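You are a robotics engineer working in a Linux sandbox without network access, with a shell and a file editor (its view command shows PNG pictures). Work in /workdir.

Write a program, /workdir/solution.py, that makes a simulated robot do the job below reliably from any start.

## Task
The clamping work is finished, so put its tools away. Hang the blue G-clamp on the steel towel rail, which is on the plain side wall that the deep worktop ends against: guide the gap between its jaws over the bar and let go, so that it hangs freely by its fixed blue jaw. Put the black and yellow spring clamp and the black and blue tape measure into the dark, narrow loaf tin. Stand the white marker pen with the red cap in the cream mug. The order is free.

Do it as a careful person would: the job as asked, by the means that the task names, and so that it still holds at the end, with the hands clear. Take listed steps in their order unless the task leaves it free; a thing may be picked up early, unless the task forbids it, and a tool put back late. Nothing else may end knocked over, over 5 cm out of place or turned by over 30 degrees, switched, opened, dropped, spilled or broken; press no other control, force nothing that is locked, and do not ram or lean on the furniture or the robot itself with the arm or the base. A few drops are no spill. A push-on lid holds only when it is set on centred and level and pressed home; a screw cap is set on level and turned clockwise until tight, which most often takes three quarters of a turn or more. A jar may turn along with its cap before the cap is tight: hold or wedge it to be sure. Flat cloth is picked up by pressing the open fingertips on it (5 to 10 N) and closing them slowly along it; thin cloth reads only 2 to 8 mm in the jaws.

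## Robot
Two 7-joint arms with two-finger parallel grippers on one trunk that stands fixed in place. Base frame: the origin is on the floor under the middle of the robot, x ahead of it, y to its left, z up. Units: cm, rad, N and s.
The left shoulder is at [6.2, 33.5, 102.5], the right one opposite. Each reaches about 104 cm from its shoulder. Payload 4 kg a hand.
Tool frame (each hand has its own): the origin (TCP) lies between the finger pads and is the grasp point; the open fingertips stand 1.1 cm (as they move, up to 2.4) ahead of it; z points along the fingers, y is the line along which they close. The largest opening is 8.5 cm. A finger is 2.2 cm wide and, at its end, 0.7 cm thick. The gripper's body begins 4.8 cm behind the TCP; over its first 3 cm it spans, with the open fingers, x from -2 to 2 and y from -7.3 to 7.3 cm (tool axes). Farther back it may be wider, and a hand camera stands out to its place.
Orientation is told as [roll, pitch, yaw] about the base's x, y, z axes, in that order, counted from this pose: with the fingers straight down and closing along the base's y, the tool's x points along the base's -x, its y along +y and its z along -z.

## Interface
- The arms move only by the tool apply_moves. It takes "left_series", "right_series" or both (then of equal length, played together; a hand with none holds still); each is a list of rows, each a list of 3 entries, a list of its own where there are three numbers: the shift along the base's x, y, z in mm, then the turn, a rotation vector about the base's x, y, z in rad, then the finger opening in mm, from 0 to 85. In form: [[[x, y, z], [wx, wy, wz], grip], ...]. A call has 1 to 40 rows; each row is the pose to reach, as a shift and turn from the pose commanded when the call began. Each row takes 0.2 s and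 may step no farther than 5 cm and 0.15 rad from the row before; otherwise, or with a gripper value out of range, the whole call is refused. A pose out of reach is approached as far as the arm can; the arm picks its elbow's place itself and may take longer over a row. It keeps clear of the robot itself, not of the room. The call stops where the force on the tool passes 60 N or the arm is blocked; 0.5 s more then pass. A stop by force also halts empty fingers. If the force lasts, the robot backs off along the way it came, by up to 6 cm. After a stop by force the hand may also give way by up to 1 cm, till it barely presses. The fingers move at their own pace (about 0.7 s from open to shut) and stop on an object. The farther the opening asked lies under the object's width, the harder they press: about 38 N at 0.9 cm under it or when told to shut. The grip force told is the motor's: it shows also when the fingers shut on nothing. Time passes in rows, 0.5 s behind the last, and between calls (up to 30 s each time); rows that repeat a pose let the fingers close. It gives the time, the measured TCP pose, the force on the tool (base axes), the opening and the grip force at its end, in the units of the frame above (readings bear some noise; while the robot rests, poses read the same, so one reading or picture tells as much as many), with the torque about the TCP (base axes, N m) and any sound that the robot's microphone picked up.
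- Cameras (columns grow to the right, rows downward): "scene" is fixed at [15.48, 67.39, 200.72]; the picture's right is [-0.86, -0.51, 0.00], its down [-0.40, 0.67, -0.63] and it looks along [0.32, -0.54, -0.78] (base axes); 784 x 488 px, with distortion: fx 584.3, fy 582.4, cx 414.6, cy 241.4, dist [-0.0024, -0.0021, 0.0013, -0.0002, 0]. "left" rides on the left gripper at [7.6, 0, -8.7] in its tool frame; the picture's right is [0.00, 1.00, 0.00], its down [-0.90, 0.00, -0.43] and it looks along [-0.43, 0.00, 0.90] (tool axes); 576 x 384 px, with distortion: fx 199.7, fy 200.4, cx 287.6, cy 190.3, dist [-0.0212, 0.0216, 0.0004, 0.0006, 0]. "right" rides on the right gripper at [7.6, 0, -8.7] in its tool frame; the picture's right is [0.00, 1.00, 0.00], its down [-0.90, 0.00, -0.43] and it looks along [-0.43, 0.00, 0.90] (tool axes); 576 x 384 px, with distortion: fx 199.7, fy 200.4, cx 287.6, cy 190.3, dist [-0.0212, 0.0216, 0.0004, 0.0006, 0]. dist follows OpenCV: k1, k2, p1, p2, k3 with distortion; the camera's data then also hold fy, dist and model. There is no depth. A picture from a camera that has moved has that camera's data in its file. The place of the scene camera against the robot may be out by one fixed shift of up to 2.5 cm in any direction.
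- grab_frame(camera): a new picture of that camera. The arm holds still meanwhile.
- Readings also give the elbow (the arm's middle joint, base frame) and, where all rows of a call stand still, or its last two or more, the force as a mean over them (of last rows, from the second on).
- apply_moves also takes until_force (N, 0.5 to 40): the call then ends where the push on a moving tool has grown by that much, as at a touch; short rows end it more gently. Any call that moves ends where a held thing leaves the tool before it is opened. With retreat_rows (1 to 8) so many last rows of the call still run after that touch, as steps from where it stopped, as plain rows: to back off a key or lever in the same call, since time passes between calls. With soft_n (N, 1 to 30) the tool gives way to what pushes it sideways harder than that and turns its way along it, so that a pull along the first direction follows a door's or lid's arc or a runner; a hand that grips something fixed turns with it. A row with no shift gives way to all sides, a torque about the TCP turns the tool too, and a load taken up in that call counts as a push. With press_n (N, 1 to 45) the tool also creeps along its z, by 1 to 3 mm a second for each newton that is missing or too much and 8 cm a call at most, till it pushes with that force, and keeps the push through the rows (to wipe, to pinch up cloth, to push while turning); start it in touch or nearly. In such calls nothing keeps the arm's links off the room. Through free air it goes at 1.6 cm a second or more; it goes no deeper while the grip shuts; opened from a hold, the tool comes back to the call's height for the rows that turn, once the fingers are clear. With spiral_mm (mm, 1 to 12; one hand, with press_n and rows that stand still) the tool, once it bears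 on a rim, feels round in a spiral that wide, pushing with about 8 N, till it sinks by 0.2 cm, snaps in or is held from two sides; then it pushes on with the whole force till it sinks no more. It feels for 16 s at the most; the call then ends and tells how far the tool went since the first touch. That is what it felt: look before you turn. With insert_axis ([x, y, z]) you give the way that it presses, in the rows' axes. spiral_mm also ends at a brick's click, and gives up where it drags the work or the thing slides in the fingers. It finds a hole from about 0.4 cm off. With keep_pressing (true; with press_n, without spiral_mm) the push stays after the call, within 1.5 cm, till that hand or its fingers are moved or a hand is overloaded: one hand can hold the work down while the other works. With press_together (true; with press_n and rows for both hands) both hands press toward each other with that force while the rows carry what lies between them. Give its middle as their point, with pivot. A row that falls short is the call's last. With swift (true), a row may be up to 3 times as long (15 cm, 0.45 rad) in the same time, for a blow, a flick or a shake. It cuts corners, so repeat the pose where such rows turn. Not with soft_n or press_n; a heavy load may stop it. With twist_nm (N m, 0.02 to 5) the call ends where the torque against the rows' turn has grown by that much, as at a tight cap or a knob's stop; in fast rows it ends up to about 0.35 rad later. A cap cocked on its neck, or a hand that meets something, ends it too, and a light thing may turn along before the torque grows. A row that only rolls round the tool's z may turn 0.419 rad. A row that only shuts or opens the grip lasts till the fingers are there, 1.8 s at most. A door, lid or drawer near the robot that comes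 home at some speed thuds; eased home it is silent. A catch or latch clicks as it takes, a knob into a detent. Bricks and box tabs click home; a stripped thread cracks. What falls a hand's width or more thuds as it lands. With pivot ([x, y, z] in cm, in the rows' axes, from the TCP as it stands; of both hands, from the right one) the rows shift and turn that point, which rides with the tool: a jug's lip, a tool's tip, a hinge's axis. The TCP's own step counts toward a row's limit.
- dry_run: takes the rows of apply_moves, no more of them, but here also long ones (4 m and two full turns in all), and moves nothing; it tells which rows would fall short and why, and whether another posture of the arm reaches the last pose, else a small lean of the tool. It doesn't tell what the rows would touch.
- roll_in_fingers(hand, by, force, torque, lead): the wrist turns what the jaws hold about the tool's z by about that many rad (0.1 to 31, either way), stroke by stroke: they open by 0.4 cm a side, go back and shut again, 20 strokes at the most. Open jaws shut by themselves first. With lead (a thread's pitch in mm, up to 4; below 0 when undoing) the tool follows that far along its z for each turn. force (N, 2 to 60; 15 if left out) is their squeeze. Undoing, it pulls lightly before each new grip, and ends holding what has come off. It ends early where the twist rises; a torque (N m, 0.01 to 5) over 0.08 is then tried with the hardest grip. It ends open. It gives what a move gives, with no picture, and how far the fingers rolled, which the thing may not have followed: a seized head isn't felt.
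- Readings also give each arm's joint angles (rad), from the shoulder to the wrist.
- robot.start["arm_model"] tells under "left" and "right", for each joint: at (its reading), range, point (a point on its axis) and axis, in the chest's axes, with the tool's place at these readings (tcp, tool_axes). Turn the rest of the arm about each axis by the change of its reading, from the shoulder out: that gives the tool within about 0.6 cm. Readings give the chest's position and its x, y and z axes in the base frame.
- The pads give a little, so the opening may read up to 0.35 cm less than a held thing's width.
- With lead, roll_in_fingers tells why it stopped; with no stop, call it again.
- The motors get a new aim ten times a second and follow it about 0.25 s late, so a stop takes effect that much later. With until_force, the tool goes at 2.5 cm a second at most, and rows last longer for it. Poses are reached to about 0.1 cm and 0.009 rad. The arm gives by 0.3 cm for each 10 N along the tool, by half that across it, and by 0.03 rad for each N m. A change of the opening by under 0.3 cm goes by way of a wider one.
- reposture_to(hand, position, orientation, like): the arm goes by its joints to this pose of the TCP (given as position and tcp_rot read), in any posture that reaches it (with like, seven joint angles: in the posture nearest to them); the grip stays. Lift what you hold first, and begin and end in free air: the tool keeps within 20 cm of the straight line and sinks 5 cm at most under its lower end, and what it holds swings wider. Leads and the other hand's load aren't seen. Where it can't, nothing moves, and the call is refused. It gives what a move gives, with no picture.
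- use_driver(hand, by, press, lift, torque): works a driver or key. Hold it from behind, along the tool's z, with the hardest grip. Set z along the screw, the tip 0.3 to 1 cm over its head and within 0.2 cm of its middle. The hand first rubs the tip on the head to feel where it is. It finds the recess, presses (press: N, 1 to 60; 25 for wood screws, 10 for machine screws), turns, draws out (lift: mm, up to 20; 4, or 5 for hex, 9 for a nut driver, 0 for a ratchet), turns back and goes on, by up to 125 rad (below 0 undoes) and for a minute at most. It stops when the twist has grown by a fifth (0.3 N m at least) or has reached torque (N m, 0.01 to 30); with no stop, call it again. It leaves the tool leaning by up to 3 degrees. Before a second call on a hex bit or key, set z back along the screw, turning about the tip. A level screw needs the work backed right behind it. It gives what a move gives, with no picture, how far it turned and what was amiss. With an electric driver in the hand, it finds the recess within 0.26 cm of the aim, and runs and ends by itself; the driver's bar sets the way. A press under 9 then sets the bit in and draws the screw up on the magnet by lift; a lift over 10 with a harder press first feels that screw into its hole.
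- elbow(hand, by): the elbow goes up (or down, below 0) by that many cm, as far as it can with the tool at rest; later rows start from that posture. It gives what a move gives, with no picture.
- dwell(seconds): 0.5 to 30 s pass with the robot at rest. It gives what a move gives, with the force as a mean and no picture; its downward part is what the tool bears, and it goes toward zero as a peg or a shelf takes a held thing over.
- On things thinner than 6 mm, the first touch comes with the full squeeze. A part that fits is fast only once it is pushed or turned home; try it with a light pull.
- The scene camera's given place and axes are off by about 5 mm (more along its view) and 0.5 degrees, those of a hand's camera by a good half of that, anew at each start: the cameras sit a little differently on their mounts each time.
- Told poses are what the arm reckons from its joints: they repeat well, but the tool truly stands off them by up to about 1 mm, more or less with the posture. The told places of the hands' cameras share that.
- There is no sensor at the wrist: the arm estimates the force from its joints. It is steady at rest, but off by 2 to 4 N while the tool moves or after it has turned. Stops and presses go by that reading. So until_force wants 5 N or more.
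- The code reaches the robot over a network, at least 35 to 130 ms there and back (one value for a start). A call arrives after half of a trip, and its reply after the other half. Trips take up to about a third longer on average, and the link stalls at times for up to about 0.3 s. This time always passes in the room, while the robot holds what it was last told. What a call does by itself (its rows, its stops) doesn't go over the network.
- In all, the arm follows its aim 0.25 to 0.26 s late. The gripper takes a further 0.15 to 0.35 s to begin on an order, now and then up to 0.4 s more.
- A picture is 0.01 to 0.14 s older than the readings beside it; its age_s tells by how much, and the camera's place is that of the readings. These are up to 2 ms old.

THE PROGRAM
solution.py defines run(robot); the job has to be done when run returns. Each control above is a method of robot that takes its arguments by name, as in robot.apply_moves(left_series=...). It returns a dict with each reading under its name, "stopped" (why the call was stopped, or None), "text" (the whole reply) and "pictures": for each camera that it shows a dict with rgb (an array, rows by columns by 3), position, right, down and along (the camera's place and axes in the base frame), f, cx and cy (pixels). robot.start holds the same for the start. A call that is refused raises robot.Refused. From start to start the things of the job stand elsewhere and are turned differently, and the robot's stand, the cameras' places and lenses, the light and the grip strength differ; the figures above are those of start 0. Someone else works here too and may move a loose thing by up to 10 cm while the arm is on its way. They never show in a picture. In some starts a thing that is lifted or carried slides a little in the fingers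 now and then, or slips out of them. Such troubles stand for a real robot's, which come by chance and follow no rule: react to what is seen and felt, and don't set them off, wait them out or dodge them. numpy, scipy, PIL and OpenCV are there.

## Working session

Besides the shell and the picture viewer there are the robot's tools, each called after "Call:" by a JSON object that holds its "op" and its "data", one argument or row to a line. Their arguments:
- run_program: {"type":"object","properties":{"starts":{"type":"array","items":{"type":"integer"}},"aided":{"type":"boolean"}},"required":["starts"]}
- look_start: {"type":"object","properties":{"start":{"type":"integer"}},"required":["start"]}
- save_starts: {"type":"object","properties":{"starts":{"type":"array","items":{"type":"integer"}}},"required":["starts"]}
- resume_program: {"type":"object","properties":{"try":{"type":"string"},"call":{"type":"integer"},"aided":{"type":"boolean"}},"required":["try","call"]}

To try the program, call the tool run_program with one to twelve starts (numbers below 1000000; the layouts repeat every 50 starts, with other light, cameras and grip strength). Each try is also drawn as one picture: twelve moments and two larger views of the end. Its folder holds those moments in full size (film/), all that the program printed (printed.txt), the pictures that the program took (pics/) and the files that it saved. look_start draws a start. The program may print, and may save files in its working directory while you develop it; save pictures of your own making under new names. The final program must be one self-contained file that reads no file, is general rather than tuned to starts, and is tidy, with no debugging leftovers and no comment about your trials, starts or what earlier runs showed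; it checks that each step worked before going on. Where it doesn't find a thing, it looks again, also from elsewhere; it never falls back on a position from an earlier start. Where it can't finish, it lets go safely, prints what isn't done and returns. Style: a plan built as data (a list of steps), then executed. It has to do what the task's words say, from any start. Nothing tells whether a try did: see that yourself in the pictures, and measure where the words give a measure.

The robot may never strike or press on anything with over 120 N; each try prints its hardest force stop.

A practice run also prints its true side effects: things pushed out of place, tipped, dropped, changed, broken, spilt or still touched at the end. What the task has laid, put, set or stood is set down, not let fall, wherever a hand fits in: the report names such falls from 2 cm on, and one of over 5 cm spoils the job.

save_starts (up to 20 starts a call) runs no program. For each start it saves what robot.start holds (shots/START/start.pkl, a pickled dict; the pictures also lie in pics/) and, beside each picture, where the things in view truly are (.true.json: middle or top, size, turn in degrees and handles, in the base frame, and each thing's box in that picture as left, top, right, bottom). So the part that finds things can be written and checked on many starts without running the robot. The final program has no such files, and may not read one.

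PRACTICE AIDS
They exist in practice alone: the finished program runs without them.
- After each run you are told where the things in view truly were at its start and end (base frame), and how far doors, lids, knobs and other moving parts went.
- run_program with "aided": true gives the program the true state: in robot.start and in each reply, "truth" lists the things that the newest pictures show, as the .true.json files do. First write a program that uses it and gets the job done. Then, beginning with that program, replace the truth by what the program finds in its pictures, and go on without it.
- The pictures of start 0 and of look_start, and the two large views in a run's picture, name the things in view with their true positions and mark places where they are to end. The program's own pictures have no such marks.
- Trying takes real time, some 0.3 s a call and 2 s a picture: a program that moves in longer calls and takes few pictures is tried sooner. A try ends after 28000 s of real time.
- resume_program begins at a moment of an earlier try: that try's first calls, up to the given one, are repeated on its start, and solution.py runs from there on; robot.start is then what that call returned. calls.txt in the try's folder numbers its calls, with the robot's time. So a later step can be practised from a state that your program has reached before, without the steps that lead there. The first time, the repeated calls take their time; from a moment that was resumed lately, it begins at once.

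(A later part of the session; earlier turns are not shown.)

```bash
cd /workdir && wc -l src/*.py && cat build.sh && cat src/h_planner.py
```

```text
   209 src/a_geometry.py
   176 src/b_robot.py
   155 src/c_shapes.py
   259 src/d_vision.py
    81 src/e_rail.py
   138 src/f_rig.py
   241 src/g_scene.py
   630 src/h_planner.py
   151 src/i_eyes.py
   433 src/j_job.py
  2473 total
#!/bin/bash
cd /workdir; cat src/*.py > solution.py
[ "$1" = dev ] && cat dev_hooks.py >> solution.py
[ -n "$2" ] && cat "$2" >> solution.py
python -c "import ast;ast.parse(open('solution.py').read())" && wc -l solution.py


# ------------------------------------------------------------------ planning

PARKED = np.array([0, -0.25, 0, 1.25, 0, 1.85, 1.6])
PLAY = 2.0
HANDOVER_COST = 2.5
# A grasp that costs more is worth sliding a thing for, or dragging it; each such move raises that bar.
SHUNT_COST, DRAG_COST, MOVE_COST = 12.0, 15.5, 1.2
EASY_REACH = 68.0
EASY_SQUEEZE = 13.0
TIP_GAP = -0.05


def opening_for(width):
    """How far the fingers open to take or release something so wide."""
    return np.minimum(width + PLAY, WIDE_OPEN)


@dataclass
class Grasps:
    """Tool poses in a thing's frame, with the width that each pinches and how far the fingertips reach past it."""
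    tools: np.ndarray
    widths: np.ndarray
    bites: np.ndarray
    costs: np.ndarray

    def __getitem__(self, index):
        return Grasps(self.tools[index], self.widths[index], self.bites[index], self.costs[index])

    def load(self, name, index):
        return Load(name, inverse(self.tools[index]), self.bites[index])

    @property
    def openings(self):
        return opening_for(self.widths)

    def strain(self, shape, poses):
        """Cost of the squeeze that keeps the thing from turning in each grasp; the poses broadcast against the grasps.

        Flat pads resist a turn in the thing's own plane far better than one out of it.
        """
        pads = self.tools[:, :3, 3] + (fingertip(self.widths) - 1.2)[:, None] * self.tools[:, :3, 2]
        x, y, _ = (shape.balance - pads).T * shape.weight / EASY_SQUEEZE
        up = np.moveaxis(poses[..., 2, :3], -1, 0)
        return (x * x + y * y) * up[2] ** 2 + (0.3 * (x * up[1] - y * up[0])) ** 2

    def pull(self, shape, poses):
        """Cost of the share of the thing's weight that draws it out toward the fingertips."""
        down = -(poses[..., 2, :3] * self.tools[:, :3, 2]).sum(axis=-1)
        return shape.weight * np.maximum(down - 0.3, 0)

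    def frailty(self, shape):
        """Cost of carrying a heavy thing by a narrow part, which can roll between the pads, or with their very tips."""
        return 0.12 * (shape.weight / self.widths) ** 2 + 0.26 * (shape.weight * np.maximum(1.05 - self.bites, 0)) ** 2


def room_to_enter(shape, tools, width):
    """How far the hand keeps off a thing as it comes in to each grasp, opened for a width."""
    balls = np.vstack([finger_balls(opening_for(width)), HAND_BODY])
    return clearance(tools[:, None] @ shift(-np.arange(0, 6, 0.7)[:, None] * Z), balls, shape.solids(np.eye(4)), 1.0).min(axis=1)


def site_grasps(shape):
    """Every approach to every site that keeps the open hand off the thing."""
    angle, flip = combinations(np.radians(np.arange(0, 360, 12)), [0, np.pi])
    rows = []
    for site in shape.sites:
        frame = facing(site.point, Z if abs(site.closing[2]) < 0.5 else X, site.closing) @ turn(Z, -np.pi / 2)
        tools = frame @ turn(Y, angle) @ turn(Z, flip) @ shift(0, 0, site.bite - fingertip(site.width))
        free = room_to_enter(shape, tools, site.width)
        rows += [(tool, site.width, site.bite, site.cost + 0.5 * max(0.6 - room, 0)) for tool, room in zip(tools, free) if room > 0.15]
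    return Grasps(*map(np.array, zip(*rows)))


def hand_gaps(first, second):
    """Clearance between two hands on one thing, for each pair of their grasps."""
    a, b = ([carry_balls(tool, hand_balls(opening)) for tool, opening in zip(each.tools, each.openings)] for each in (first, second))
    starts, b = np.cumsum([0] + [len(balls) for balls in b[:-1]]), np.vstack(b)
    return np.array([np.minimum.reduceat(Cluster(balls).distance(b[:, :3]) - b[:, 3], starts) for balls in a])


def cheapest_path(nodes, costs, true_cost, familiar):
    """The nodes on a cheap way from the first to the second.

    Only edges that come into question are worked out. The others count as ever dearer, except among the first, familiar nodes.
    """
    checked, strange = np.zeros(costs.shape, bool), np.indices(costs.shape).max(axis=0) >= familiar
    for caution in np.linspace(0, 4, 1500):
        before, path = dijkstra(costs * (1 + caution * (strange & ~checked)), indices=0, return_predecessors=True)[1], [1]
        while path[0] > 0:
            path.insert(0, before[path[0]])
        if path[0] < 0:
            break
        unchecked = [edge for edge in zip(path, path[1:]) if not checked[edge]]
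        if not unchecked:
            return nodes[path]
        a, b = min(unchecked, key=min)
        costs[a, b] = costs[b, a] = true_cost(nodes[a], nodes[b])
        checked[a, b] = checked[b, a] = True
    return None


@dataclass
class Stroke:
    """Straight moves of one hand through its key poses, begun in a given posture."""
    hand: str
    keys: np.ndarray
    posture: np.ndarray
    width: float
    cost: float = 0.0
    index: int = 0

    @property
    def opening(self):
        return opening_for(self.width)


@dataclass
class Options:
    """Many possible strokes: their costs so far, the widths and the weight that they pinch, and a way to get their key poses."""
    costs: np.ndarray
    widths: np.ndarray
    weight: float
    keys: callable


class Planner:
    """Chooses grasps, places, viewpoints and ways that the arms can reach without touching anything."""

    def __init__(self, rig, scene):
        self.rig, self.scene = rig, scene
        self.random = np.random.default_rng(0)
        self.site_grasps = {name: site_grasps(shape) for name, shape in SHAPES.items() if shape.sites}
        self.onward, self.tried_holds = {}, {name: [] for name in SHAPES}
        self.waypoints = {hand: PARKED[None] for hand in HANDS}
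        self.parked = {hand: Stroke(hand, arm.chain(PARKED[None])[2], PARKED, WIDE_OPEN) for hand, arm in rig.arms.items()}

    def _usual_room(self, hand):
        """The room as it is while the other arm is parked."""
        return self.scene.room() + [Cluster(self.sweep(self.parked[other(hand)]) + [0, 0, 0, 3])]

    def _present_room(self, hand):
        return self.scene.room() + [Cluster(self.rig.cluster(other(hand)).balls + [0, 0, 0, 3])]

    def _mount(self, hand):
        return Box(shift(self.rig.arms[hand].shoulder - 10 * Z), (7, 7, 18))

    def _bay(self, hand):
        """The space beside and behind the place where an arm parks."""
        return Box(shift(-30, 125 * np.sign(self.rig.arms[hand].shoulder[1]), 100), (50, 100, 200))

    def _postures(self, hand, keys, weight, solids, origin=None):
        """For each series of tool poses, the cost of the best way to hold the arm, and its first posture.

        origin is the posture that a load is carried from or to, if that is not the present one.
        """
        arm = self.rig.arms[hand]
        q = arm.postures(keys.reshape(-1, 4, 4)).reshape(keys.shape[:2] + (-1, 7))
        places, axes, _ = arm.chain(q[:, :, :len(arm.SWIVELS)])
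        room = np.tile(gap(arm.links(places), arm.RADII, solids, care=8.0).min(axis=1), 4)
        margin = arm.margin(q).min(axis=1)
        jump = abs(np.diff(q, axis=1)).max(axis=(1, 3), initial=0)
        change = abs(q[:, 0] - (self.rig.joints(hand) if origin is None else origin))
        toil = 0.12 if origin is not None or hand in self.rig.loads else 0.03
        costs = np.tile(0.3 * arm.SWIVELS ** 2 + arm.overload(places, axes, weight).max(axis=1), 4)
        costs += 0.4 * np.sqrt(change.max(axis=-1)) + toil * change.sum(axis=-1)
        costs += 2 * np.maximum(0.45 - margin, 0) + 0.1 * (8 - room) + 0.3 * jump
        costs[(margin < 0.12) | (room < 2) | (jump > 1.0)] = np.inf
        best = costs.argmin(axis=1)
        return costs.min(axis=1), q[np.arange(len(q)), 0, best]

    def _rate(self, hand, options, solids, groups=None, room=None):
        """Total costs and postures of the options, worked out until each group's best is known."""
        arm, room = self.rig.arms[hand], room or self._usual_room(hand)
        groups = np.zeros(len(options.costs), int) if groups is None else groups
        waiting = np.argsort(options.costs)[:np.isfinite(options.costs).sum()]
        best, totals, postures = np.full(groups.max(initial=0) + 1, np.inf), np.full(len(groups), np.inf), {}
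        for _ in range(60):
            batch, waiting = waiting[:250], waiting[250:]
            if not len(batch):
                break
            keys = options.keys(batch)
            steps = keys[:, :-1, None] + np.diff(keys, axis=1)[:, :, None] * np.arange(3)[:, None, None] / 3
            steps = np.concatenate([steps.reshape(len(keys), -1, 4, 4), keys[:, -1:]], axis=1)
            free = np.where(arm.slack(arm.wrists(keys)).min(axis=1) > 1.2, 1.5, -1.0)
            for balls, against, spare, chosen in [(HAND_BODY, room + solids + [self._mount(hand)], 0.7, True)] + [
                    (finger_balls(opening_for(width)), self.scene.fittings() + solids, 0.0, options.widths[batch] == width)
                    for width in np.unique(options.widths[batch])]:
                chosen = chosen & (free > 0.2)
                free[chosen] = np.minimum(free[chosen], clearance(steps[chosen], balls, against, 2.2).min(axis=1) - spare)
            batch, keys, free = (each[free > 0.2] for each in (batch, keys, free))
            if len(batch):
                costs, q = self._postures(hand, keys, options.weight, room + solids)
                totals[batch] = options.costs[batch] + costs + 0.6 * (1.5 - free) ** 2
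                postures.update(zip(batch, q))
                np.minimum.at(best, groups[batch], totals[batch])
                waiting = waiting[options.costs[waiting] + 0.5 < best[groups[waiting]]]
        return totals, postures

    def _traced(self, hand, keys, q, solids):
        """The exact first posture, if the arm can follow the keys from it."""
        arm = self.rig.arms[hand]
        q, reached = arm.follow(q, keys[0], rounds=8)
        way = [q]
        for pose in [pose for a, b in zip(keys, keys[1:]) for pose in between(a, b, 3.0, 0.15)]:
            q, arrived = arm.follow(q, pose)
            way.append(q)
            reached &= arrived
        places, _, poses = arm.chain(np.array(way))
        room = min(gap(arm.links(places), arm.RADII, solids).min(), arm.own_gap(places, poses, self.rig.burden(hand)).min())
        return way[0] if reached and arm.margin(np.array(way)).min() > 0.06 and room > 1 else None

    def _strokes(self, hand, options, totals, postures, room=None):
        """The rated options that bear a close check, best first."""
        for index in np.argsort(totals)[:min(25, np.isfinite(totals).sum())]:
            keys = options.keys(np.array([index]))[0]
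            posture = self._traced(hand, keys, postures[index], room or self._usual_room(hand))
            if posture is not None:
                yield Stroke(hand, keys, posture, options.widths[index], totals[index], index)

    def _best(self, hand, options, solids, room):
        """The best of the options to which the arm has a way from where it is."""
        strokes = self._strokes(hand, options, *self._rate(hand, options, solids, room=room), room)
        return next((stroke for stroke in islice(strokes, 7) if self.route(hand, stroke.posture, rounds=1) is not None), None)

    def _pinches(self, name):
        """Grasps from above with the fingertips no lower than the worktop: their tool poses, and how each holds the thing."""
        grasps = self.site_grasps[name]
        tools = self.scene.poses[name] @ grasps.tools
        index, roll = combinations(np.flatnonzero((tools[:, 2, 2] < -0.55) & (abs(tools[:, 2, 1]) < 0.3)), np.radians(np.arange(-24, 25, 6)))
        grasps, tools = grasps[index], tools[index]
        points = tools[:, :3, 3] + (fingertip(grasps.widths) - grasps.bites)[:, None] * tools[:, :3, 2]
        faces = points[:, 2] + np.outer([-0.5, 0.5], grasps.widths * tools[:, 2, 1])
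        tools = about(points, (roll - np.arcsin(tools[:, 2, 1]))[:, None] * unit(np.cross(tools[:, :3, 1], Z))) @ tools
        lowest = np.minimum(*[tools[:, 2, 3] + fingertip(opening) * tools[:, 2, 2] - 1.1 * abs(tools[:, 2, 0])
                              - (opening / 2 + 0.7) * abs(tools[:, 2, 1]) for opening in (grasps.widths, grasps.openings)])
        back = np.maximum(WORKTOP + TIP_GAP - lowest, 0) / -tools[:, 2, 2]
        tools, grasps.tools = (each @ shift(-back[:, None] * Z) for each in (tools, grasps.tools))
        tips = tools[:, 2, 3] + fingertip(grasps.widths) * tools[:, 2, 2] + np.outer([-0.5, 0.5], grasps.widths * tools[:, 2, 1])
        grasps.bites = (faces - tips).min(axis=0) + 0.6 * abs(tools[:, 2, 0])
        grasps.costs += (1 + SHAPES[name].weight) * (np.maximum(0.83 - grasps.bites, 0) ** 2 + abs(roll)) + 0.5 * (1 + tools[:, 2, 2])
        for pose, width in self.tried_holds[name]:
            grasps.costs += 0.7 * (apart(grasps.tools, inverse(pose))[1] < 0.5) + 0.5 * (grasps.widths == width)
        return tools[grasps.bites > -0.2], grasps[grasps.bites > -0.2]

    def _liftings(self, name):
        """The tool poses in which each hold takes up a thing's weight, and those holds.

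        Where its weight would twist it, it is reared up on its far end. A shallow hold does not carry a heavy thing safely.
        """
        pose, shape = self.scene.poses[name], SHAPES[name]
        tools, holds = self._pinches(name)
        index, rear = combinations(np.arange(len(tools)), np.radians([0, 40, 65, 78]))
        useful = (rear == 0) | (holds.strain(shape, pose)[index] > 1.2)
        tools, holds, rear = tools[index[useful]], holds[index[useful]], rear[useful]
        pads = tools[:, :3, 3] + tools[:, :3, 2]
        axes = unit(np.cross(Z, carry(pose, np.array([shape.balance]))[0] - pads))
        motions = np.stack([about(pads, share * rear[:, None] * axes) for share in np.linspace(0, 1, 5)], axis=1)
        sunk = WORKTOP - carry(motions @ pose, shape.corners[::3])[..., 2].min(axis=-1)
        strain = holds.strain(shape, motions[:, -1] @ pose)
        holds.costs += strain + 2 * np.maximum(strain - 1.2, 0) + 0.8 * rear + 0.13 * shape.weight ** 2 * ramp(holds.bites, 0.75, 0.62)
        return shift((sunk - sunk[:, :1])[..., None] * Z) @ motions @ tools[:, None], holds

    def _pick_options(self, hand, name, liftings, holds):
        """Strokes that pinch a thing and lift it away from the edge. The worktop shares the weight at first."""
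        arm, weight, inward = self.rig.arms[hand], SHAPES[name].weight, shift(self.scene.inward(name))

        def keys(batch):
            rising = list(np.moveaxis(liftings[batch], 1, 0))
            lifted = [arm.eased(shift(height * Z) @ arm.drawn_in(inward @ rising[-1], weight)) for height in (3.5, 12)]
< truncated lines 289-418 >
...es, places) < 7
        tools, holds = self._pinches(name)
        holds.costs += 0.3 * holds.strain(shape, pose)
        pinching = {hand: self._if_reached(hand, motions[:, -1:, None] @ tools[:, None], holds.costs) for hand in HANDS}
        onward, either = 3 * np.maximum(gains, near @ gains / near.sum(axis=1).max(initial=1)), np.hstack(list(pinching.values())) / 2
        step = np.where(np.linalg.norm(places, axis=1) > 11, 4, np.inf)
        for _ in range(2):
            onward = np.minimum(onward, step + (either + (either + onward[:, None]).min(axis=0, initial=np.inf)).min(axis=1))
        for hand in HANDS:
            totals = self._if_reached(hand, tools[:, None], pinching[hand] + (costs + onward)[:, None])
            motion, hold = np.unravel_index(np.argsort(totals, axis=None)[:6000], totals.shape)
            raised = shift(0.4 * Z) @ tools[hold]
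            way = [tools[hold], raised, *np.moveaxis(motions[motion] @ raised[:, None], 1, 0)]
            keys = np.stack(self._way_in(hand, way[0]) + way + [self.above(hand, way[-1])], axis=1)
            options = Options(totals[motion, hold], holds.widths[hold], 0.0, keys.__getitem__)
            yield from (stroke for stroke in self._first(hand, name, options) if stroke.cost < 0)

    def _first(self, hand, name, options):
        """A list with the best of the options, if any of them is possible."""
        return list(islice(self._strokes(hand, options, *self._rate(hand, options, self.scene.solids(name))), 1))

    def approach(self, name, home, moves):
        """The stroke that picks a thing up, with its load; or one that first moves it to where a grasp is better.

        moves is how often it has been moved already.
        """
        stroke, load = self.pick(name, home)
        limit = (stroke.cost if stroke else np.inf) - MOVE_COST * moves
        if self.scene.bench is not None and limit > SHUNT_COST:
            better = list(self._shunts(name, home, min(limit, 18)))
            if not better and limit > DRAG_COST and self._remoteness(self.scene.poses[name]) > EASY_REACH:
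                better = [drag for hand in HANDS for drag in self._first(hand, name, self._drag_options(hand, name))]
            if better:
                return min(better, key=lambda each: each.cost), None
        if not stroke:
            raise DeadEnd(f"no grasp of the {name} leads to the {home}")
        return stroke, load

    def still_clear(self, stroke, name):
        """Whether a stroke still keeps the hand off everything but the named thing."""
        way = np.concatenate([between(a, b, 1.0, 0.1) for a, b in zip(stroke.keys, stroke.keys[1:])])
        balls = np.vstack([finger_balls(stroke.opening), HAND_BODY])
        return clearance(way, balls, self.scene.solids(name) + self.scene.fittings()).min() > 0

    def _present_grasp(self, hand):
        load = self.rig.loads[hand]
        return Grasps(*(np.array([each]) for each in (inverse(load.pose), self.rig.opening(hand), load.bite, 0.0)))

    def place(self, hand, home, begun=None):
        """The best stroke that brings what the hand holds home, if there is one; a begun one is given up only for good reason."""
        name = self.rig.loads[hand].name
        options = self._place_options(hand, name, self.scene.goals(name, home), self._present_grasp(hand))
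        if begun:
            options.costs[begun.index] -= 0.7
        return self._best(hand, options, self.scene.solids(name), self._present_room(hand))

    def handover(self, giver, home, limit, last):
        """Strokes of giver and taker, and the taker's load, if that costs under the limit.

        Unless this is the last handover, it may be a step toward another.
        """
        name, taker = self.rig.loads[giver].name, other(giver)
        grasps, goals, found = self.site_grasps[name], self.scene.goals(name, home), []
        direct, indirect = self._onward_costs(taker, name, home)
        indirect = indirect + (np.inf if last else 0)
        costs = self._passing_costs(name, self._present_grasp(giver), np.minimum(direct, indirect))[0]
        for index in np.argsort(costs)[:min(14, (costs < limit).sum())]:
            options = self._place_options(taker, name, goals, grasps[[index]])
            placing = next(self._strokes(taker, options, *self._rate(taker, options, self.scene.solids(name))), None)
            if placing or np.isfinite(indirect[index]):
                strokes = self._meeting(giver, grasps[[index]], placing if direct[index] < indirect[index] else None)
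                if strokes:
                    found.append((costs[index] + strokes[0].cost, *strokes, grasps.load(name, index)))
            if len(found) == 6:
                break
        return min(found, key=lambda each: each[0])[1:] if found else None

    def _meeting_poses(self, present, final, count=12000):
        """Random poses for a thing between the arms: any way up, as it is held now, or as it is to end."""
        spread = self.random.uniform(0, 1, (count, 1)) * self.random.normal(size=(2, count, 3))
        poses = spin(1.5 * spread[0]) @ present
        poses[::2] = turn(Z, self.random.uniform(0, 2 * np.pi, count // 2)) @ spin(0.6 * spread[0, ::2]) @ final
        poses[:, :3, 3] = self.random.uniform([36, -30, 108], [82, 30, 130], (count, 3))
        poses[1::6, :3, 3] = present[:3, 3] + 12 * spread[1, 1::6]
        return poses

    def _meeting(self, giver, taking, placing):
        """Strokes in which the giver offers its load and the taker grasps it, well placed for the stroke that follows."""
        name, taker, present = self.rig.loads[giver].name, other(giver), self.rig.held(giver)
        grasps = {giver: self._present_grasp(giver), taker: taking}
        origins = {giver: self.rig.joints(giver), taker: placing.posture if placing else None}
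        poses = self._meeting_poses(present, placing.keys[3] @ inverse(taking.tools[0]) if placing else present)
        room, keys, postures = self.scene.room() + [self.scene.no_fly()], {}, {}
        distance, angle = apart(present, poses)
        totals = grasps[giver].frailty(SHAPES[name]) * (0.02 * distance + 0.5 * angle + self.scene.exposure(poses, caution=10))
        totals += 1.5 * self.scene.exposure(poses)
        for hand, backs in ((giver, [[0], [-8]]), (taker, [[-8], [0]])):
            arm, keys[hand] = self.rig.arms[hand], poses[:, None] @ grasps[hand].tools @ shift(backs * Z)
            wrists = arm.wrists(keys[hand])
            totals += 2 * self._risk(name, grasps[hand], poses) + 0.05 * np.maximum(15 - wrists[:, 0, 1] * np.sign(arm.shoulder[1]), 0)
            totals[(arm.slack(wrists).min(axis=1) < 4) | (wrists[:, 0, 2] < WORKTOP + 16)] = np.inf
        totals[clearance(poses, SHAPES[name].balls, room) < 4] = np.inf
        chosen = np.argsort(totals)[:400]
        for hand, origin in origins.items():
            costs, postures[hand] = self._postures(hand, keys[hand][chosen], SHAPES[name].weight, room, origin)
            if origin is not None:
                tools = self.rig.arms[hand].chain(np.linspace(origin, postures[hand], 9))[2]
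                costs += 0.4 * self._hazard(name, grasps[hand], tools).mean(axis=0)
            totals[chosen] += costs
        for i in np.argsort(totals[chosen])[:min(30, np.isfinite(totals[chosen]).sum())]:
            strokes = []
            for hand, grasp in grasps.items():
                solids = room + [Cluster(self.rig.arms[other(hand)].balls(postures[other(hand)][i]) + [0, 0, 0, 4])]
                series = keys[hand][chosen[i]]
                posture = self._traced(hand, series, postures[hand][i], solids)
                if posture is not None and clearance(series, hand_balls(grasp.openings[0]), solids).min() > 2:
                    strokes.append(Stroke(hand, series, posture, grasp.widths[0], totals[chosen[i]]))
            if len(strokes) == 2:
                return strokes
        return None

    def sweep(self, stroke):
        """Balls around all that an arm passes through in a stroke."""
        arm, q, balls = self.rig.arms[stroke.hand], stroke.posture, []
        for key in stroke.keys:
            q = arm.follow(q, key, rounds=8)[0]
            balls += [arm.balls(q), carry_balls(key, hand_balls(stroke.opening))]
        return np.vstack(balls)

    def viewpoint(self, hand, points, distance, direction, leeway=np.pi, beside=None, count=5000):
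        """A pose from which the hand's camera sees the points, from about the given distance and direction.

        leeway is the largest angle off that direction; beside is a stroke that the other arm is about to make.
        """
        arm, middle, burden = self.rig.arms[hand], points.mean(axis=0), self.rig.burden(hand)
        wanted = unit(unit(direction) + self.random.normal(size=(count, 3)) * self.random.uniform(0, 0.7, (count, 1)))
        reach = self.random.uniform(0.9, 1.3, count) + self.random.exponential(0.15, count)
        cameras = facing(middle + wanted * distance * reach[:, None], -wanted, self.random.normal(size=(count, 3)))
        cameras = cameras @ spin(self.random.uniform([-0.55, -0.4, 0], [0.05, 0.4, 0], (count, 3)))
        tools = cameras @ inverse(CAMERA_IN_TOOL)
        rival = self.sweep(beside) if beside else self.rig.cluster(other(hand)).balls
        rays = unit(carry(inverse(cameras), points))
        seen = (abs(rays[..., 0]) < 1.25 * rays[..., 2]) & (abs(rays[..., 1]) < 0.85 * rays[..., 2])
        seen &= ~hidden(CAMERA_IN_TOOL[None, :3, 3], carry(inverse(tools), points), burden)
        seen &= ~hidden(cameras[:, :3, 3], points[None], rival[::2])
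        askew = np.arccos(np.clip(wanted @ unit(direction), -1, 1))
        costs = 4 * (1 - seen.mean(axis=1)) + 1.5 * askew + 1.5 * reach + 0.3 * self._present_hazard(hand, tools)
        solids = self.scene.solids() + [self.scene.no_fly()]
        room = self._present_room(hand) + [Cluster(rival + [0, 0, 0, 7]), self._bay(other(hand))]
        costs[(seen.mean(axis=1) < 0.5) | (askew > leeway) | (arm.slack(arm.wrists(tools)) < 3)] = np.inf
        fair = np.flatnonzero(np.isfinite(costs))
        costs[fair[clearance(tools[fair], burden, room + solids) < 3]] = np.inf
        options = Options(costs, np.full(count, self.rig.opening(hand)), self.rig.weight(hand), lambda batch: tools[batch, None])
        return self._best(hand, options, solids, room)

    def _hazard(self, name, grasp, tools):
        """How far each tool pose puts a held thing at risk; that counts most where it would fall badly."""
        shape, poses = SHAPES[name], tools @ inverse(grasp.tools[0])
        overtaxed = np.maximum(grasp.strain(shape, poses) - 0.35, 0)
        falling = 10 * (overtaxed + grasp.pull(shape, poses)) + 0.6 * grasp.frailty(shape)
        return overtaxed + 2 * overtaxed ** 2 + self.scene.exposure(poses) * falling

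    def _present_hazard(self, hand, tools):
        load = self.rig.loads.get(hand)
        return self._hazard(load.name, self._present_grasp(hand), tools) if load else np.zeros(tools.shape[:-2])

    def route(self, hand, goal, rounds=4):
        """Postures from the present one to the goal, between which the joints can go straight, if there are any."""
        arm, start, burden = self.rig.arms[hand], self.rig.joints(hand), self.rig.burden(hand)
        solids = self.scene.room() + self.scene.solids() + [self.rig.cluster(other(hand))]

        def room(q):
            places, _, poses = arm.chain(q)
            return np.min([gap(arm.links(places), arm.RADII, solids) - 1, arm.own_gap(places, poses, burden),
                           clearance(poses, burden, solids + [self.scene.no_fly(), self._mount(hand)])], axis=0)

        def hazard(q):
            places, axes, poses = arm.chain(q)
            return self._present_hazard(hand, poses) + 3 * arm.overload(places, axes, self.rig.weight(hand))

        ends = np.array([start, goal])
        tight = room(ends)[:, None] - 0.3

        def effort(a, b):
            """The length of a straight piece, weighted by its hazard; zero if it is blocked."""
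            way = np.linspace(a, b, 3 + int(abs(b - a).sum() / 0.08))
            passable = (room(way) > np.minimum((tight + 8 * cdist(ends, way, "chebyshev")).min(axis=0), 3.0)).all()
            return passable * (np.linalg.norm(b - a) * (1 + hazard(way).mean()) + 0.3)

        if 0 < effort(start, goal) < np.linalg.norm(goal - start) + 0.5:
            self._remember(hand, ends)
            return ends
        path = None
        for _ in range(rounds):
            known, fresh = (each[(arm.margin(each) > 0.15) & (room(each) > 3.2)]
                            for each in (self.waypoints[hand], self._postures_near(hand, ends if path is None else path)))
            nodes = np.vstack([ends, known, fresh[np.argsort(hazard(fresh) // 3, kind="stable")[:150]]])
            hazards = sum(hazard(nodes + share * (nodes[:, None] - nodes)) for share in (0.1, 0.3, 0.5)) / 8
            found = cheapest_path(nodes, cdist(nodes, nodes) * (1 + hazards + hazards.T) + 0.3, effort, 2 + len(known))
            if found is not None:
                path = found
                self._remember(hand, path)
                if hazard(np.linspace(path[:-1], path[1:], 12)).max() < 3:
                    break
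        return path

    def _remember(self, hand, path):
        """Keeps the postures of a free way for later searches."""
        older = self.waypoints[hand][cdist(self.waypoints[hand], path).min(axis=1) > 0.05]
        self.waypoints[hand] = np.vstack([path, older[:35]])

    def _postures_near(self, hand, way, count=900):
        """Random postures about a way: drawn toward the open air, to just above its start or to just above and short of its end.

        Half of them hold a load the same way up as at the end.
        """
        arm, legs = self.rig.arms[hand], self.random.integers(len(way) - 1, size=count)
        samples = way[legs] + (way[legs + 1] - way[legs]) * self.random.uniform(-0.4, 1.4, (count, 1)).clip(0, 1)
        samples += self.random.normal(size=samples.shape) * self.random.uniform(0, 0.9, (count, 1)) ** 2
        poses = arm.chain(samples)[2]
        open_air = self.random.normal(arm.shoulder * [1, 0.6, 1] + [35, 0, 35], 14, (count, 3))
        poses[:, :3, 3] += self.random.uniform(-0.3, 1, (count, 1)).clip(0) * (open_air - poses[:, :3, 3])
        first, last = arm.chain(way[[0, -1]])[2]
        if hand in self.rig.loads:
            up = poses[::2, :3, :3] @ last[2, :3]
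            poses[::2] = about(poses[::2, :3, 3], unit(np.cross(up, Z)) * np.arccos(up[:, 2:].clip(-1, 1))) @ poses[::2]
        poses[::5, :3, 3] = self.random.normal(first[:3, 3] + 9 * Z, 4, (count // 5, 3))
        poses[1::10] = shift(self.random.normal(8 * Z, 4, (count // 10, 3))) @ last @ shift(self.random.uniform(-20, 6, (count // 10, 1)).clip(max=0) * Z)
        samples[1::10] = way[-1]
        return arm.follow(samples, poses)[0]
```

```bash
cd /workdir && sed -n 286,422p src/h_planner.py
```

```text
    def _risk(self, name, grasps, poses):
        """Cost of the chance that a thing turns in the fingers, or slides out where it would fall badly."""
        strain = grasps.strain(SHAPES[name], poses)
        return strain + self.scene.exposure(poses) * (3 * strain + 1.3 * grasps.pull(SHAPES[name], poses))

    def _place_options(self, hand, name, goals, grasps):
        """Every goal with every grasp: the way in, and then the hand drawn back."""
        arm, count = self.rig.arms[hand], len(grasps.costs)
        costs = goals.costs[:, None] + grasps.costs + self._risk(name, grasps, goals.ways[:, -1:])
        costs += self.scene.exposure(goals.ways[:, -1:]) * grasps.frailty(SHAPES[name])
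        costs[clearance(goals.ways[:, 0], SHAPES[name].balls, [self._mount(each) for each in HANDS]) < 1.5] = np.inf
        for key in (1, -1):
            costs[arm.slack(carry(goals.ways[:, key], arm.wrists(grasps.tools))) < 1.2] = np.inf
        costs[carry(goals.ways[:, -1], arm.wrists(grasps.tools))[..., 2] < WORKTOP + 8] = np.inf

        def keys(batch):
            tools = goals.ways[batch // count] @ grasps.tools[batch % count, None]
            tools[:, 0] = arm.eased(tools[:, 0])
            return np.concatenate([tools, tools[:, [-1, 0]] @ shift(-5 * Z)], axis=1)

        return Options(costs.ravel(), np.tile(grasps.widths, len(goals.costs)), SHAPES[name].weight, keys)

    def _direct_costs(self, hand, name, goals, grasps, each=True):
        """What it costs to bring the thing home in each grasp, or in the most promising ones."""
        groups = np.tile(np.arange(len(grasps.costs)), len(goals.costs))
        options = self._place_options(hand, name, goals, grasps)
        totals = self._rate(hand, options, self.scene.solids(name), groups * each)[0]
        return totals.reshape(-1, len(grasps.costs)).min(axis=0, initial=np.inf)

    def _passing_costs(self, name, grasps, onward):
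        """What it costs to pass the thing from each grasp to each site grasp of the other hand, and go on."""
        gaps = hand_gaps(grasps, self.site_grasps[name])
        costs = HANDOVER_COST + 0.3 * grasps.frailty(SHAPES[name])[:, None] + 0.5 * np.maximum(3 - gaps, 0) + onward
        return np.where(gaps > 0.8, costs, np.inf)

    def _onward_costs(self, hand, name, home):
        """What it costs a hand to bring the thing home from each site grasp: by itself, and with one more handover."""
        if (name, home) not in self.onward:
            grasps, goals = self.site_grasps[name], self.scene.goals(name, home)
            direct = {each: self._direct_costs(each, name, goals, grasps) for each in HANDS}
            self.onward[name, home] = {each: (
                direct[each], grasps.costs + self._passing_costs(name, grasps, direct[other(each)]).min(axis=1)) for each in HANDS}
        return self.onward[name, home][hand]

    def _homeward(self, hand, name, home, holds, passing, each=True):
        """What it costs to bring a thing home from each hold, by passing it to the other hand or else straight."""
        if passing:
            return holds.costs + self._passing_costs(name, holds, np.minimum(*self._onward_costs(other(hand), name, home))).min(axis=1)
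        return self._direct_costs(hand, name, self.scene.goals(name, home), holds, each)

    def pick(self, name, home):
        """The best stroke to pick a thing up for its way home, if there is one, and the load that it gives."""
        rated, found = [], []
        self.onward.clear()
        for hand in HANDS:
            liftings, holds = self._liftings(name)
            options = self._pick_options(hand, name, liftings, holds)
            holds.costs, postures = self._rate(hand, options, self.scene.solids(name), np.arange(len(holds.costs)))
            rated.append((hand, options, holds, postures, np.argsort(holds.costs)[:min(120, np.isfinite(holds.costs).sum())]))
        for passing in (False, True):
            for hand, options, holds, postures, good in [each for each in rated if len(each[-1])]:
                totals = np.full(len(holds.costs), np.inf)
                totals[good] = self._homeward(hand, name, home, holds[good], passing, each=False)
                stroke = next(self._strokes(hand, options, totals, postures), None)
                if stroke:
                    found.append((stroke, holds.load(name, stroke.index)))
            if any(stroke.cost < 2 * HANDOVER_COST for stroke, _ in found):
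                break
        return min(found, key=lambda each: each[0].cost, default=(None, None))

    def _drag_options(self, hand, name, count=40000):
        """Strokes in which the shut fingers reach behind a part of a thing and draw it nearer along the worktop."""
        pose, shape, arm, fingers = self.scene.poses[name], SHAPES[name], self.rig.arms[hand], finger_balls(0.0)
        balance = carry(pose, np.array([shape.balance]))[0]
        ranges = np.array([(-1.4, 1.4), (6, 18), (-7, 7), (-2, 2), (-0.6, 0.6), (0, 1.1), (0, 4)])
        veer, length, behind, aside, heading, lean, quarter = self.random.uniform(*ranges.T, (count, len(ranges))).T
        line = shift(balance) @ turn(Z, np.arctan2(*(balance - arm.shoulder)[1::-1]) + veer)
        tools = line @ shift(np.c_[behind, aside, 0 * aside]) @ turn(Z, heading - veer) @ turn(Y, -lean) @ FINGERS_DOWN
        tools = tools @ turn(Z, np.floor(quarter) * np.pi / 2) @ shift(-fingertip(0.0) * Z)
        tools[:, 2, 3] += WORKTOP + 0.3 - (carry(tools, fingers[:, :3])[..., 2] - fingers[:, 3]).min(axis=1)
        motions, costs = self.scene.sliding(name, -length[:, None] * line[:, :3, 0], np.zeros(count))
        ends = self._remoteness(motions[:, -1] @ pose)
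        costs += 0.25 * np.maximum(ends - EASY_REACH, 0) + 0.5 * abs(aside) + 0.2 * np.maximum(behind, 0) + lean ** 2
        fair = np.isfinite(self._if_reached(hand, tools[:, None], costs)) & (ends < self._remoteness(pose) - 4)
        tools, pulls, costs, direction = tools[fair], motions[fair, -1], costs[fair], -line[fair, :3, 0]
        room = np.array([clearance(shift(each * direction) @ tools, fingers, shape.solids(pose), 1.0) for each in range(4)])
        costs = np.where((room[0] > 0.3) & (room.min(axis=0) < -0.4), costs + 4 * (1 - room[0]) ** 2, np.inf)
        drawn = shift((room < 0).argmax(axis=0)[:, None] * direction) @ pulls @ tools
        keys = np.stack([self.above(hand, tools), shift(4 * Z) @ tools, tools, drawn, self.above(hand, drawn)], axis=1)
        return Options(costs, np.full(len(costs), -PLAY), 0.0, lambda batch: keys[batch])

    def _remoteness(self, poses):
        """How far each pose is from the nearer shoulder."""
        return np.min([np.linalg.norm((poses[..., :3, 3] - arm.shoulder)[..., :2], axis=-1) for arm in self.rig.arms.values()], axis=0)

    def _prospects(self, name, home, motions):
        """What it would cost to pick a thing up and bring it home if it were first moved by each motion."""
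        (liftings, holds), costs = self._liftings(name), np.full(len(motions), np.inf)
        liftings, holds = (each[np.argsort(holds.costs)[:120]] for each in (liftings, holds))
        for hand in HANDS:
            totals = np.minimum(*(self._homeward(hand, name, home, holds, passing) for passing in (False, True)))
            motion, hold = combinations(np.arange(len(motions)), np.argsort(totals)[:30])
            options = self._pick_options(hand, name, motions[motion, None] @ liftings[hold], replace(holds, costs=totals)[hold])
            np.minimum.at(costs, motion, self._rate(hand, options, self.scene.solids(name), motion)[0])
        return costs

    def _shunts(self, name, home, limit):
        """Strokes that pinch a thing and slide it to where it can be picked for less than the limit, or a step toward there."""
        pose, shape = self.scene.poses[name], SHAPES[name]
        along, depth, yaw = combinations(np.arange(-42, 43, 6), [-2, 1], np.radians(np.arange(-180, 181, 15)))
        depth = depth + self.scene.lane - (inverse(self.scene.bench) @ pose)[0, 3]
        motions, costs = self.scene.sliding(name, np.c_[depth, along] @ self.scene.bench[:3, :2].T, yaw)
        costs += 0.02 * abs(along) + 0.1 * abs(yaw)
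        motions, costs, places = (each[np.isfinite(costs)] for each in (motions, costs, np.c_[along, depth, 23 * yaw]))
        gains, near = np.minimum(self._prospects(name, home, motions[:, -1]) - limit, 1), cdist(places, places) < 7
        tools, holds = self._pinches(name)
        holds.costs += 0.3 * holds.strain(shape, pose)
        pinching = {hand: self._if_reached(hand, motions[:, -1:, None] @ tools[:, None], holds.costs) for hand in HANDS}
        onward, either = 3 * np.maximum(gains, near @ gains / near.sum(axis=1).max(initial=1)), np.hstack(list(pinching.values())) / 2
        step = np.where(np.linalg.norm(places, axis=1) > 11, 4, np.inf)
        for _ in range(2):
            onward = np.minimum(onward, step + (either + (either + onward[:, None]).min(axis=0, initial=np.inf)).min(axis=1))
        for hand in HANDS:
            totals = self._if_reached(hand, tools[:, None], pinching[hand] + (costs + onward)[:, None])
            motion, hold = np.unravel_index(np.argsort(totals, axis=None)[:6000], totals.shape)
            raised = shift(0.4 * Z) @ tools[hold]
            way = [tools[hold], raised, *np.moveaxis(motions[motion] @ raised[:, None], 1, 0)]
            keys = np.stack(self._way_in(hand, way[0]) + way + [self.above(hand, way[-1])], axis=1)
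            options = Options(totals[motion, hold], holds.widths[hold], 0.0, keys.__getitem__)
            yield from (stroke for stroke in self._first(hand, name, options) if stroke.cost < 0)

    def _first(self, hand, name, options):
        """A list with the best of the options, if any of them is possible."""
        return list(islice(self._strokes(hand, options, *self._rate(hand, options, self.scene.solids(name))), 1))

    def approach(self, name, home, moves):
```

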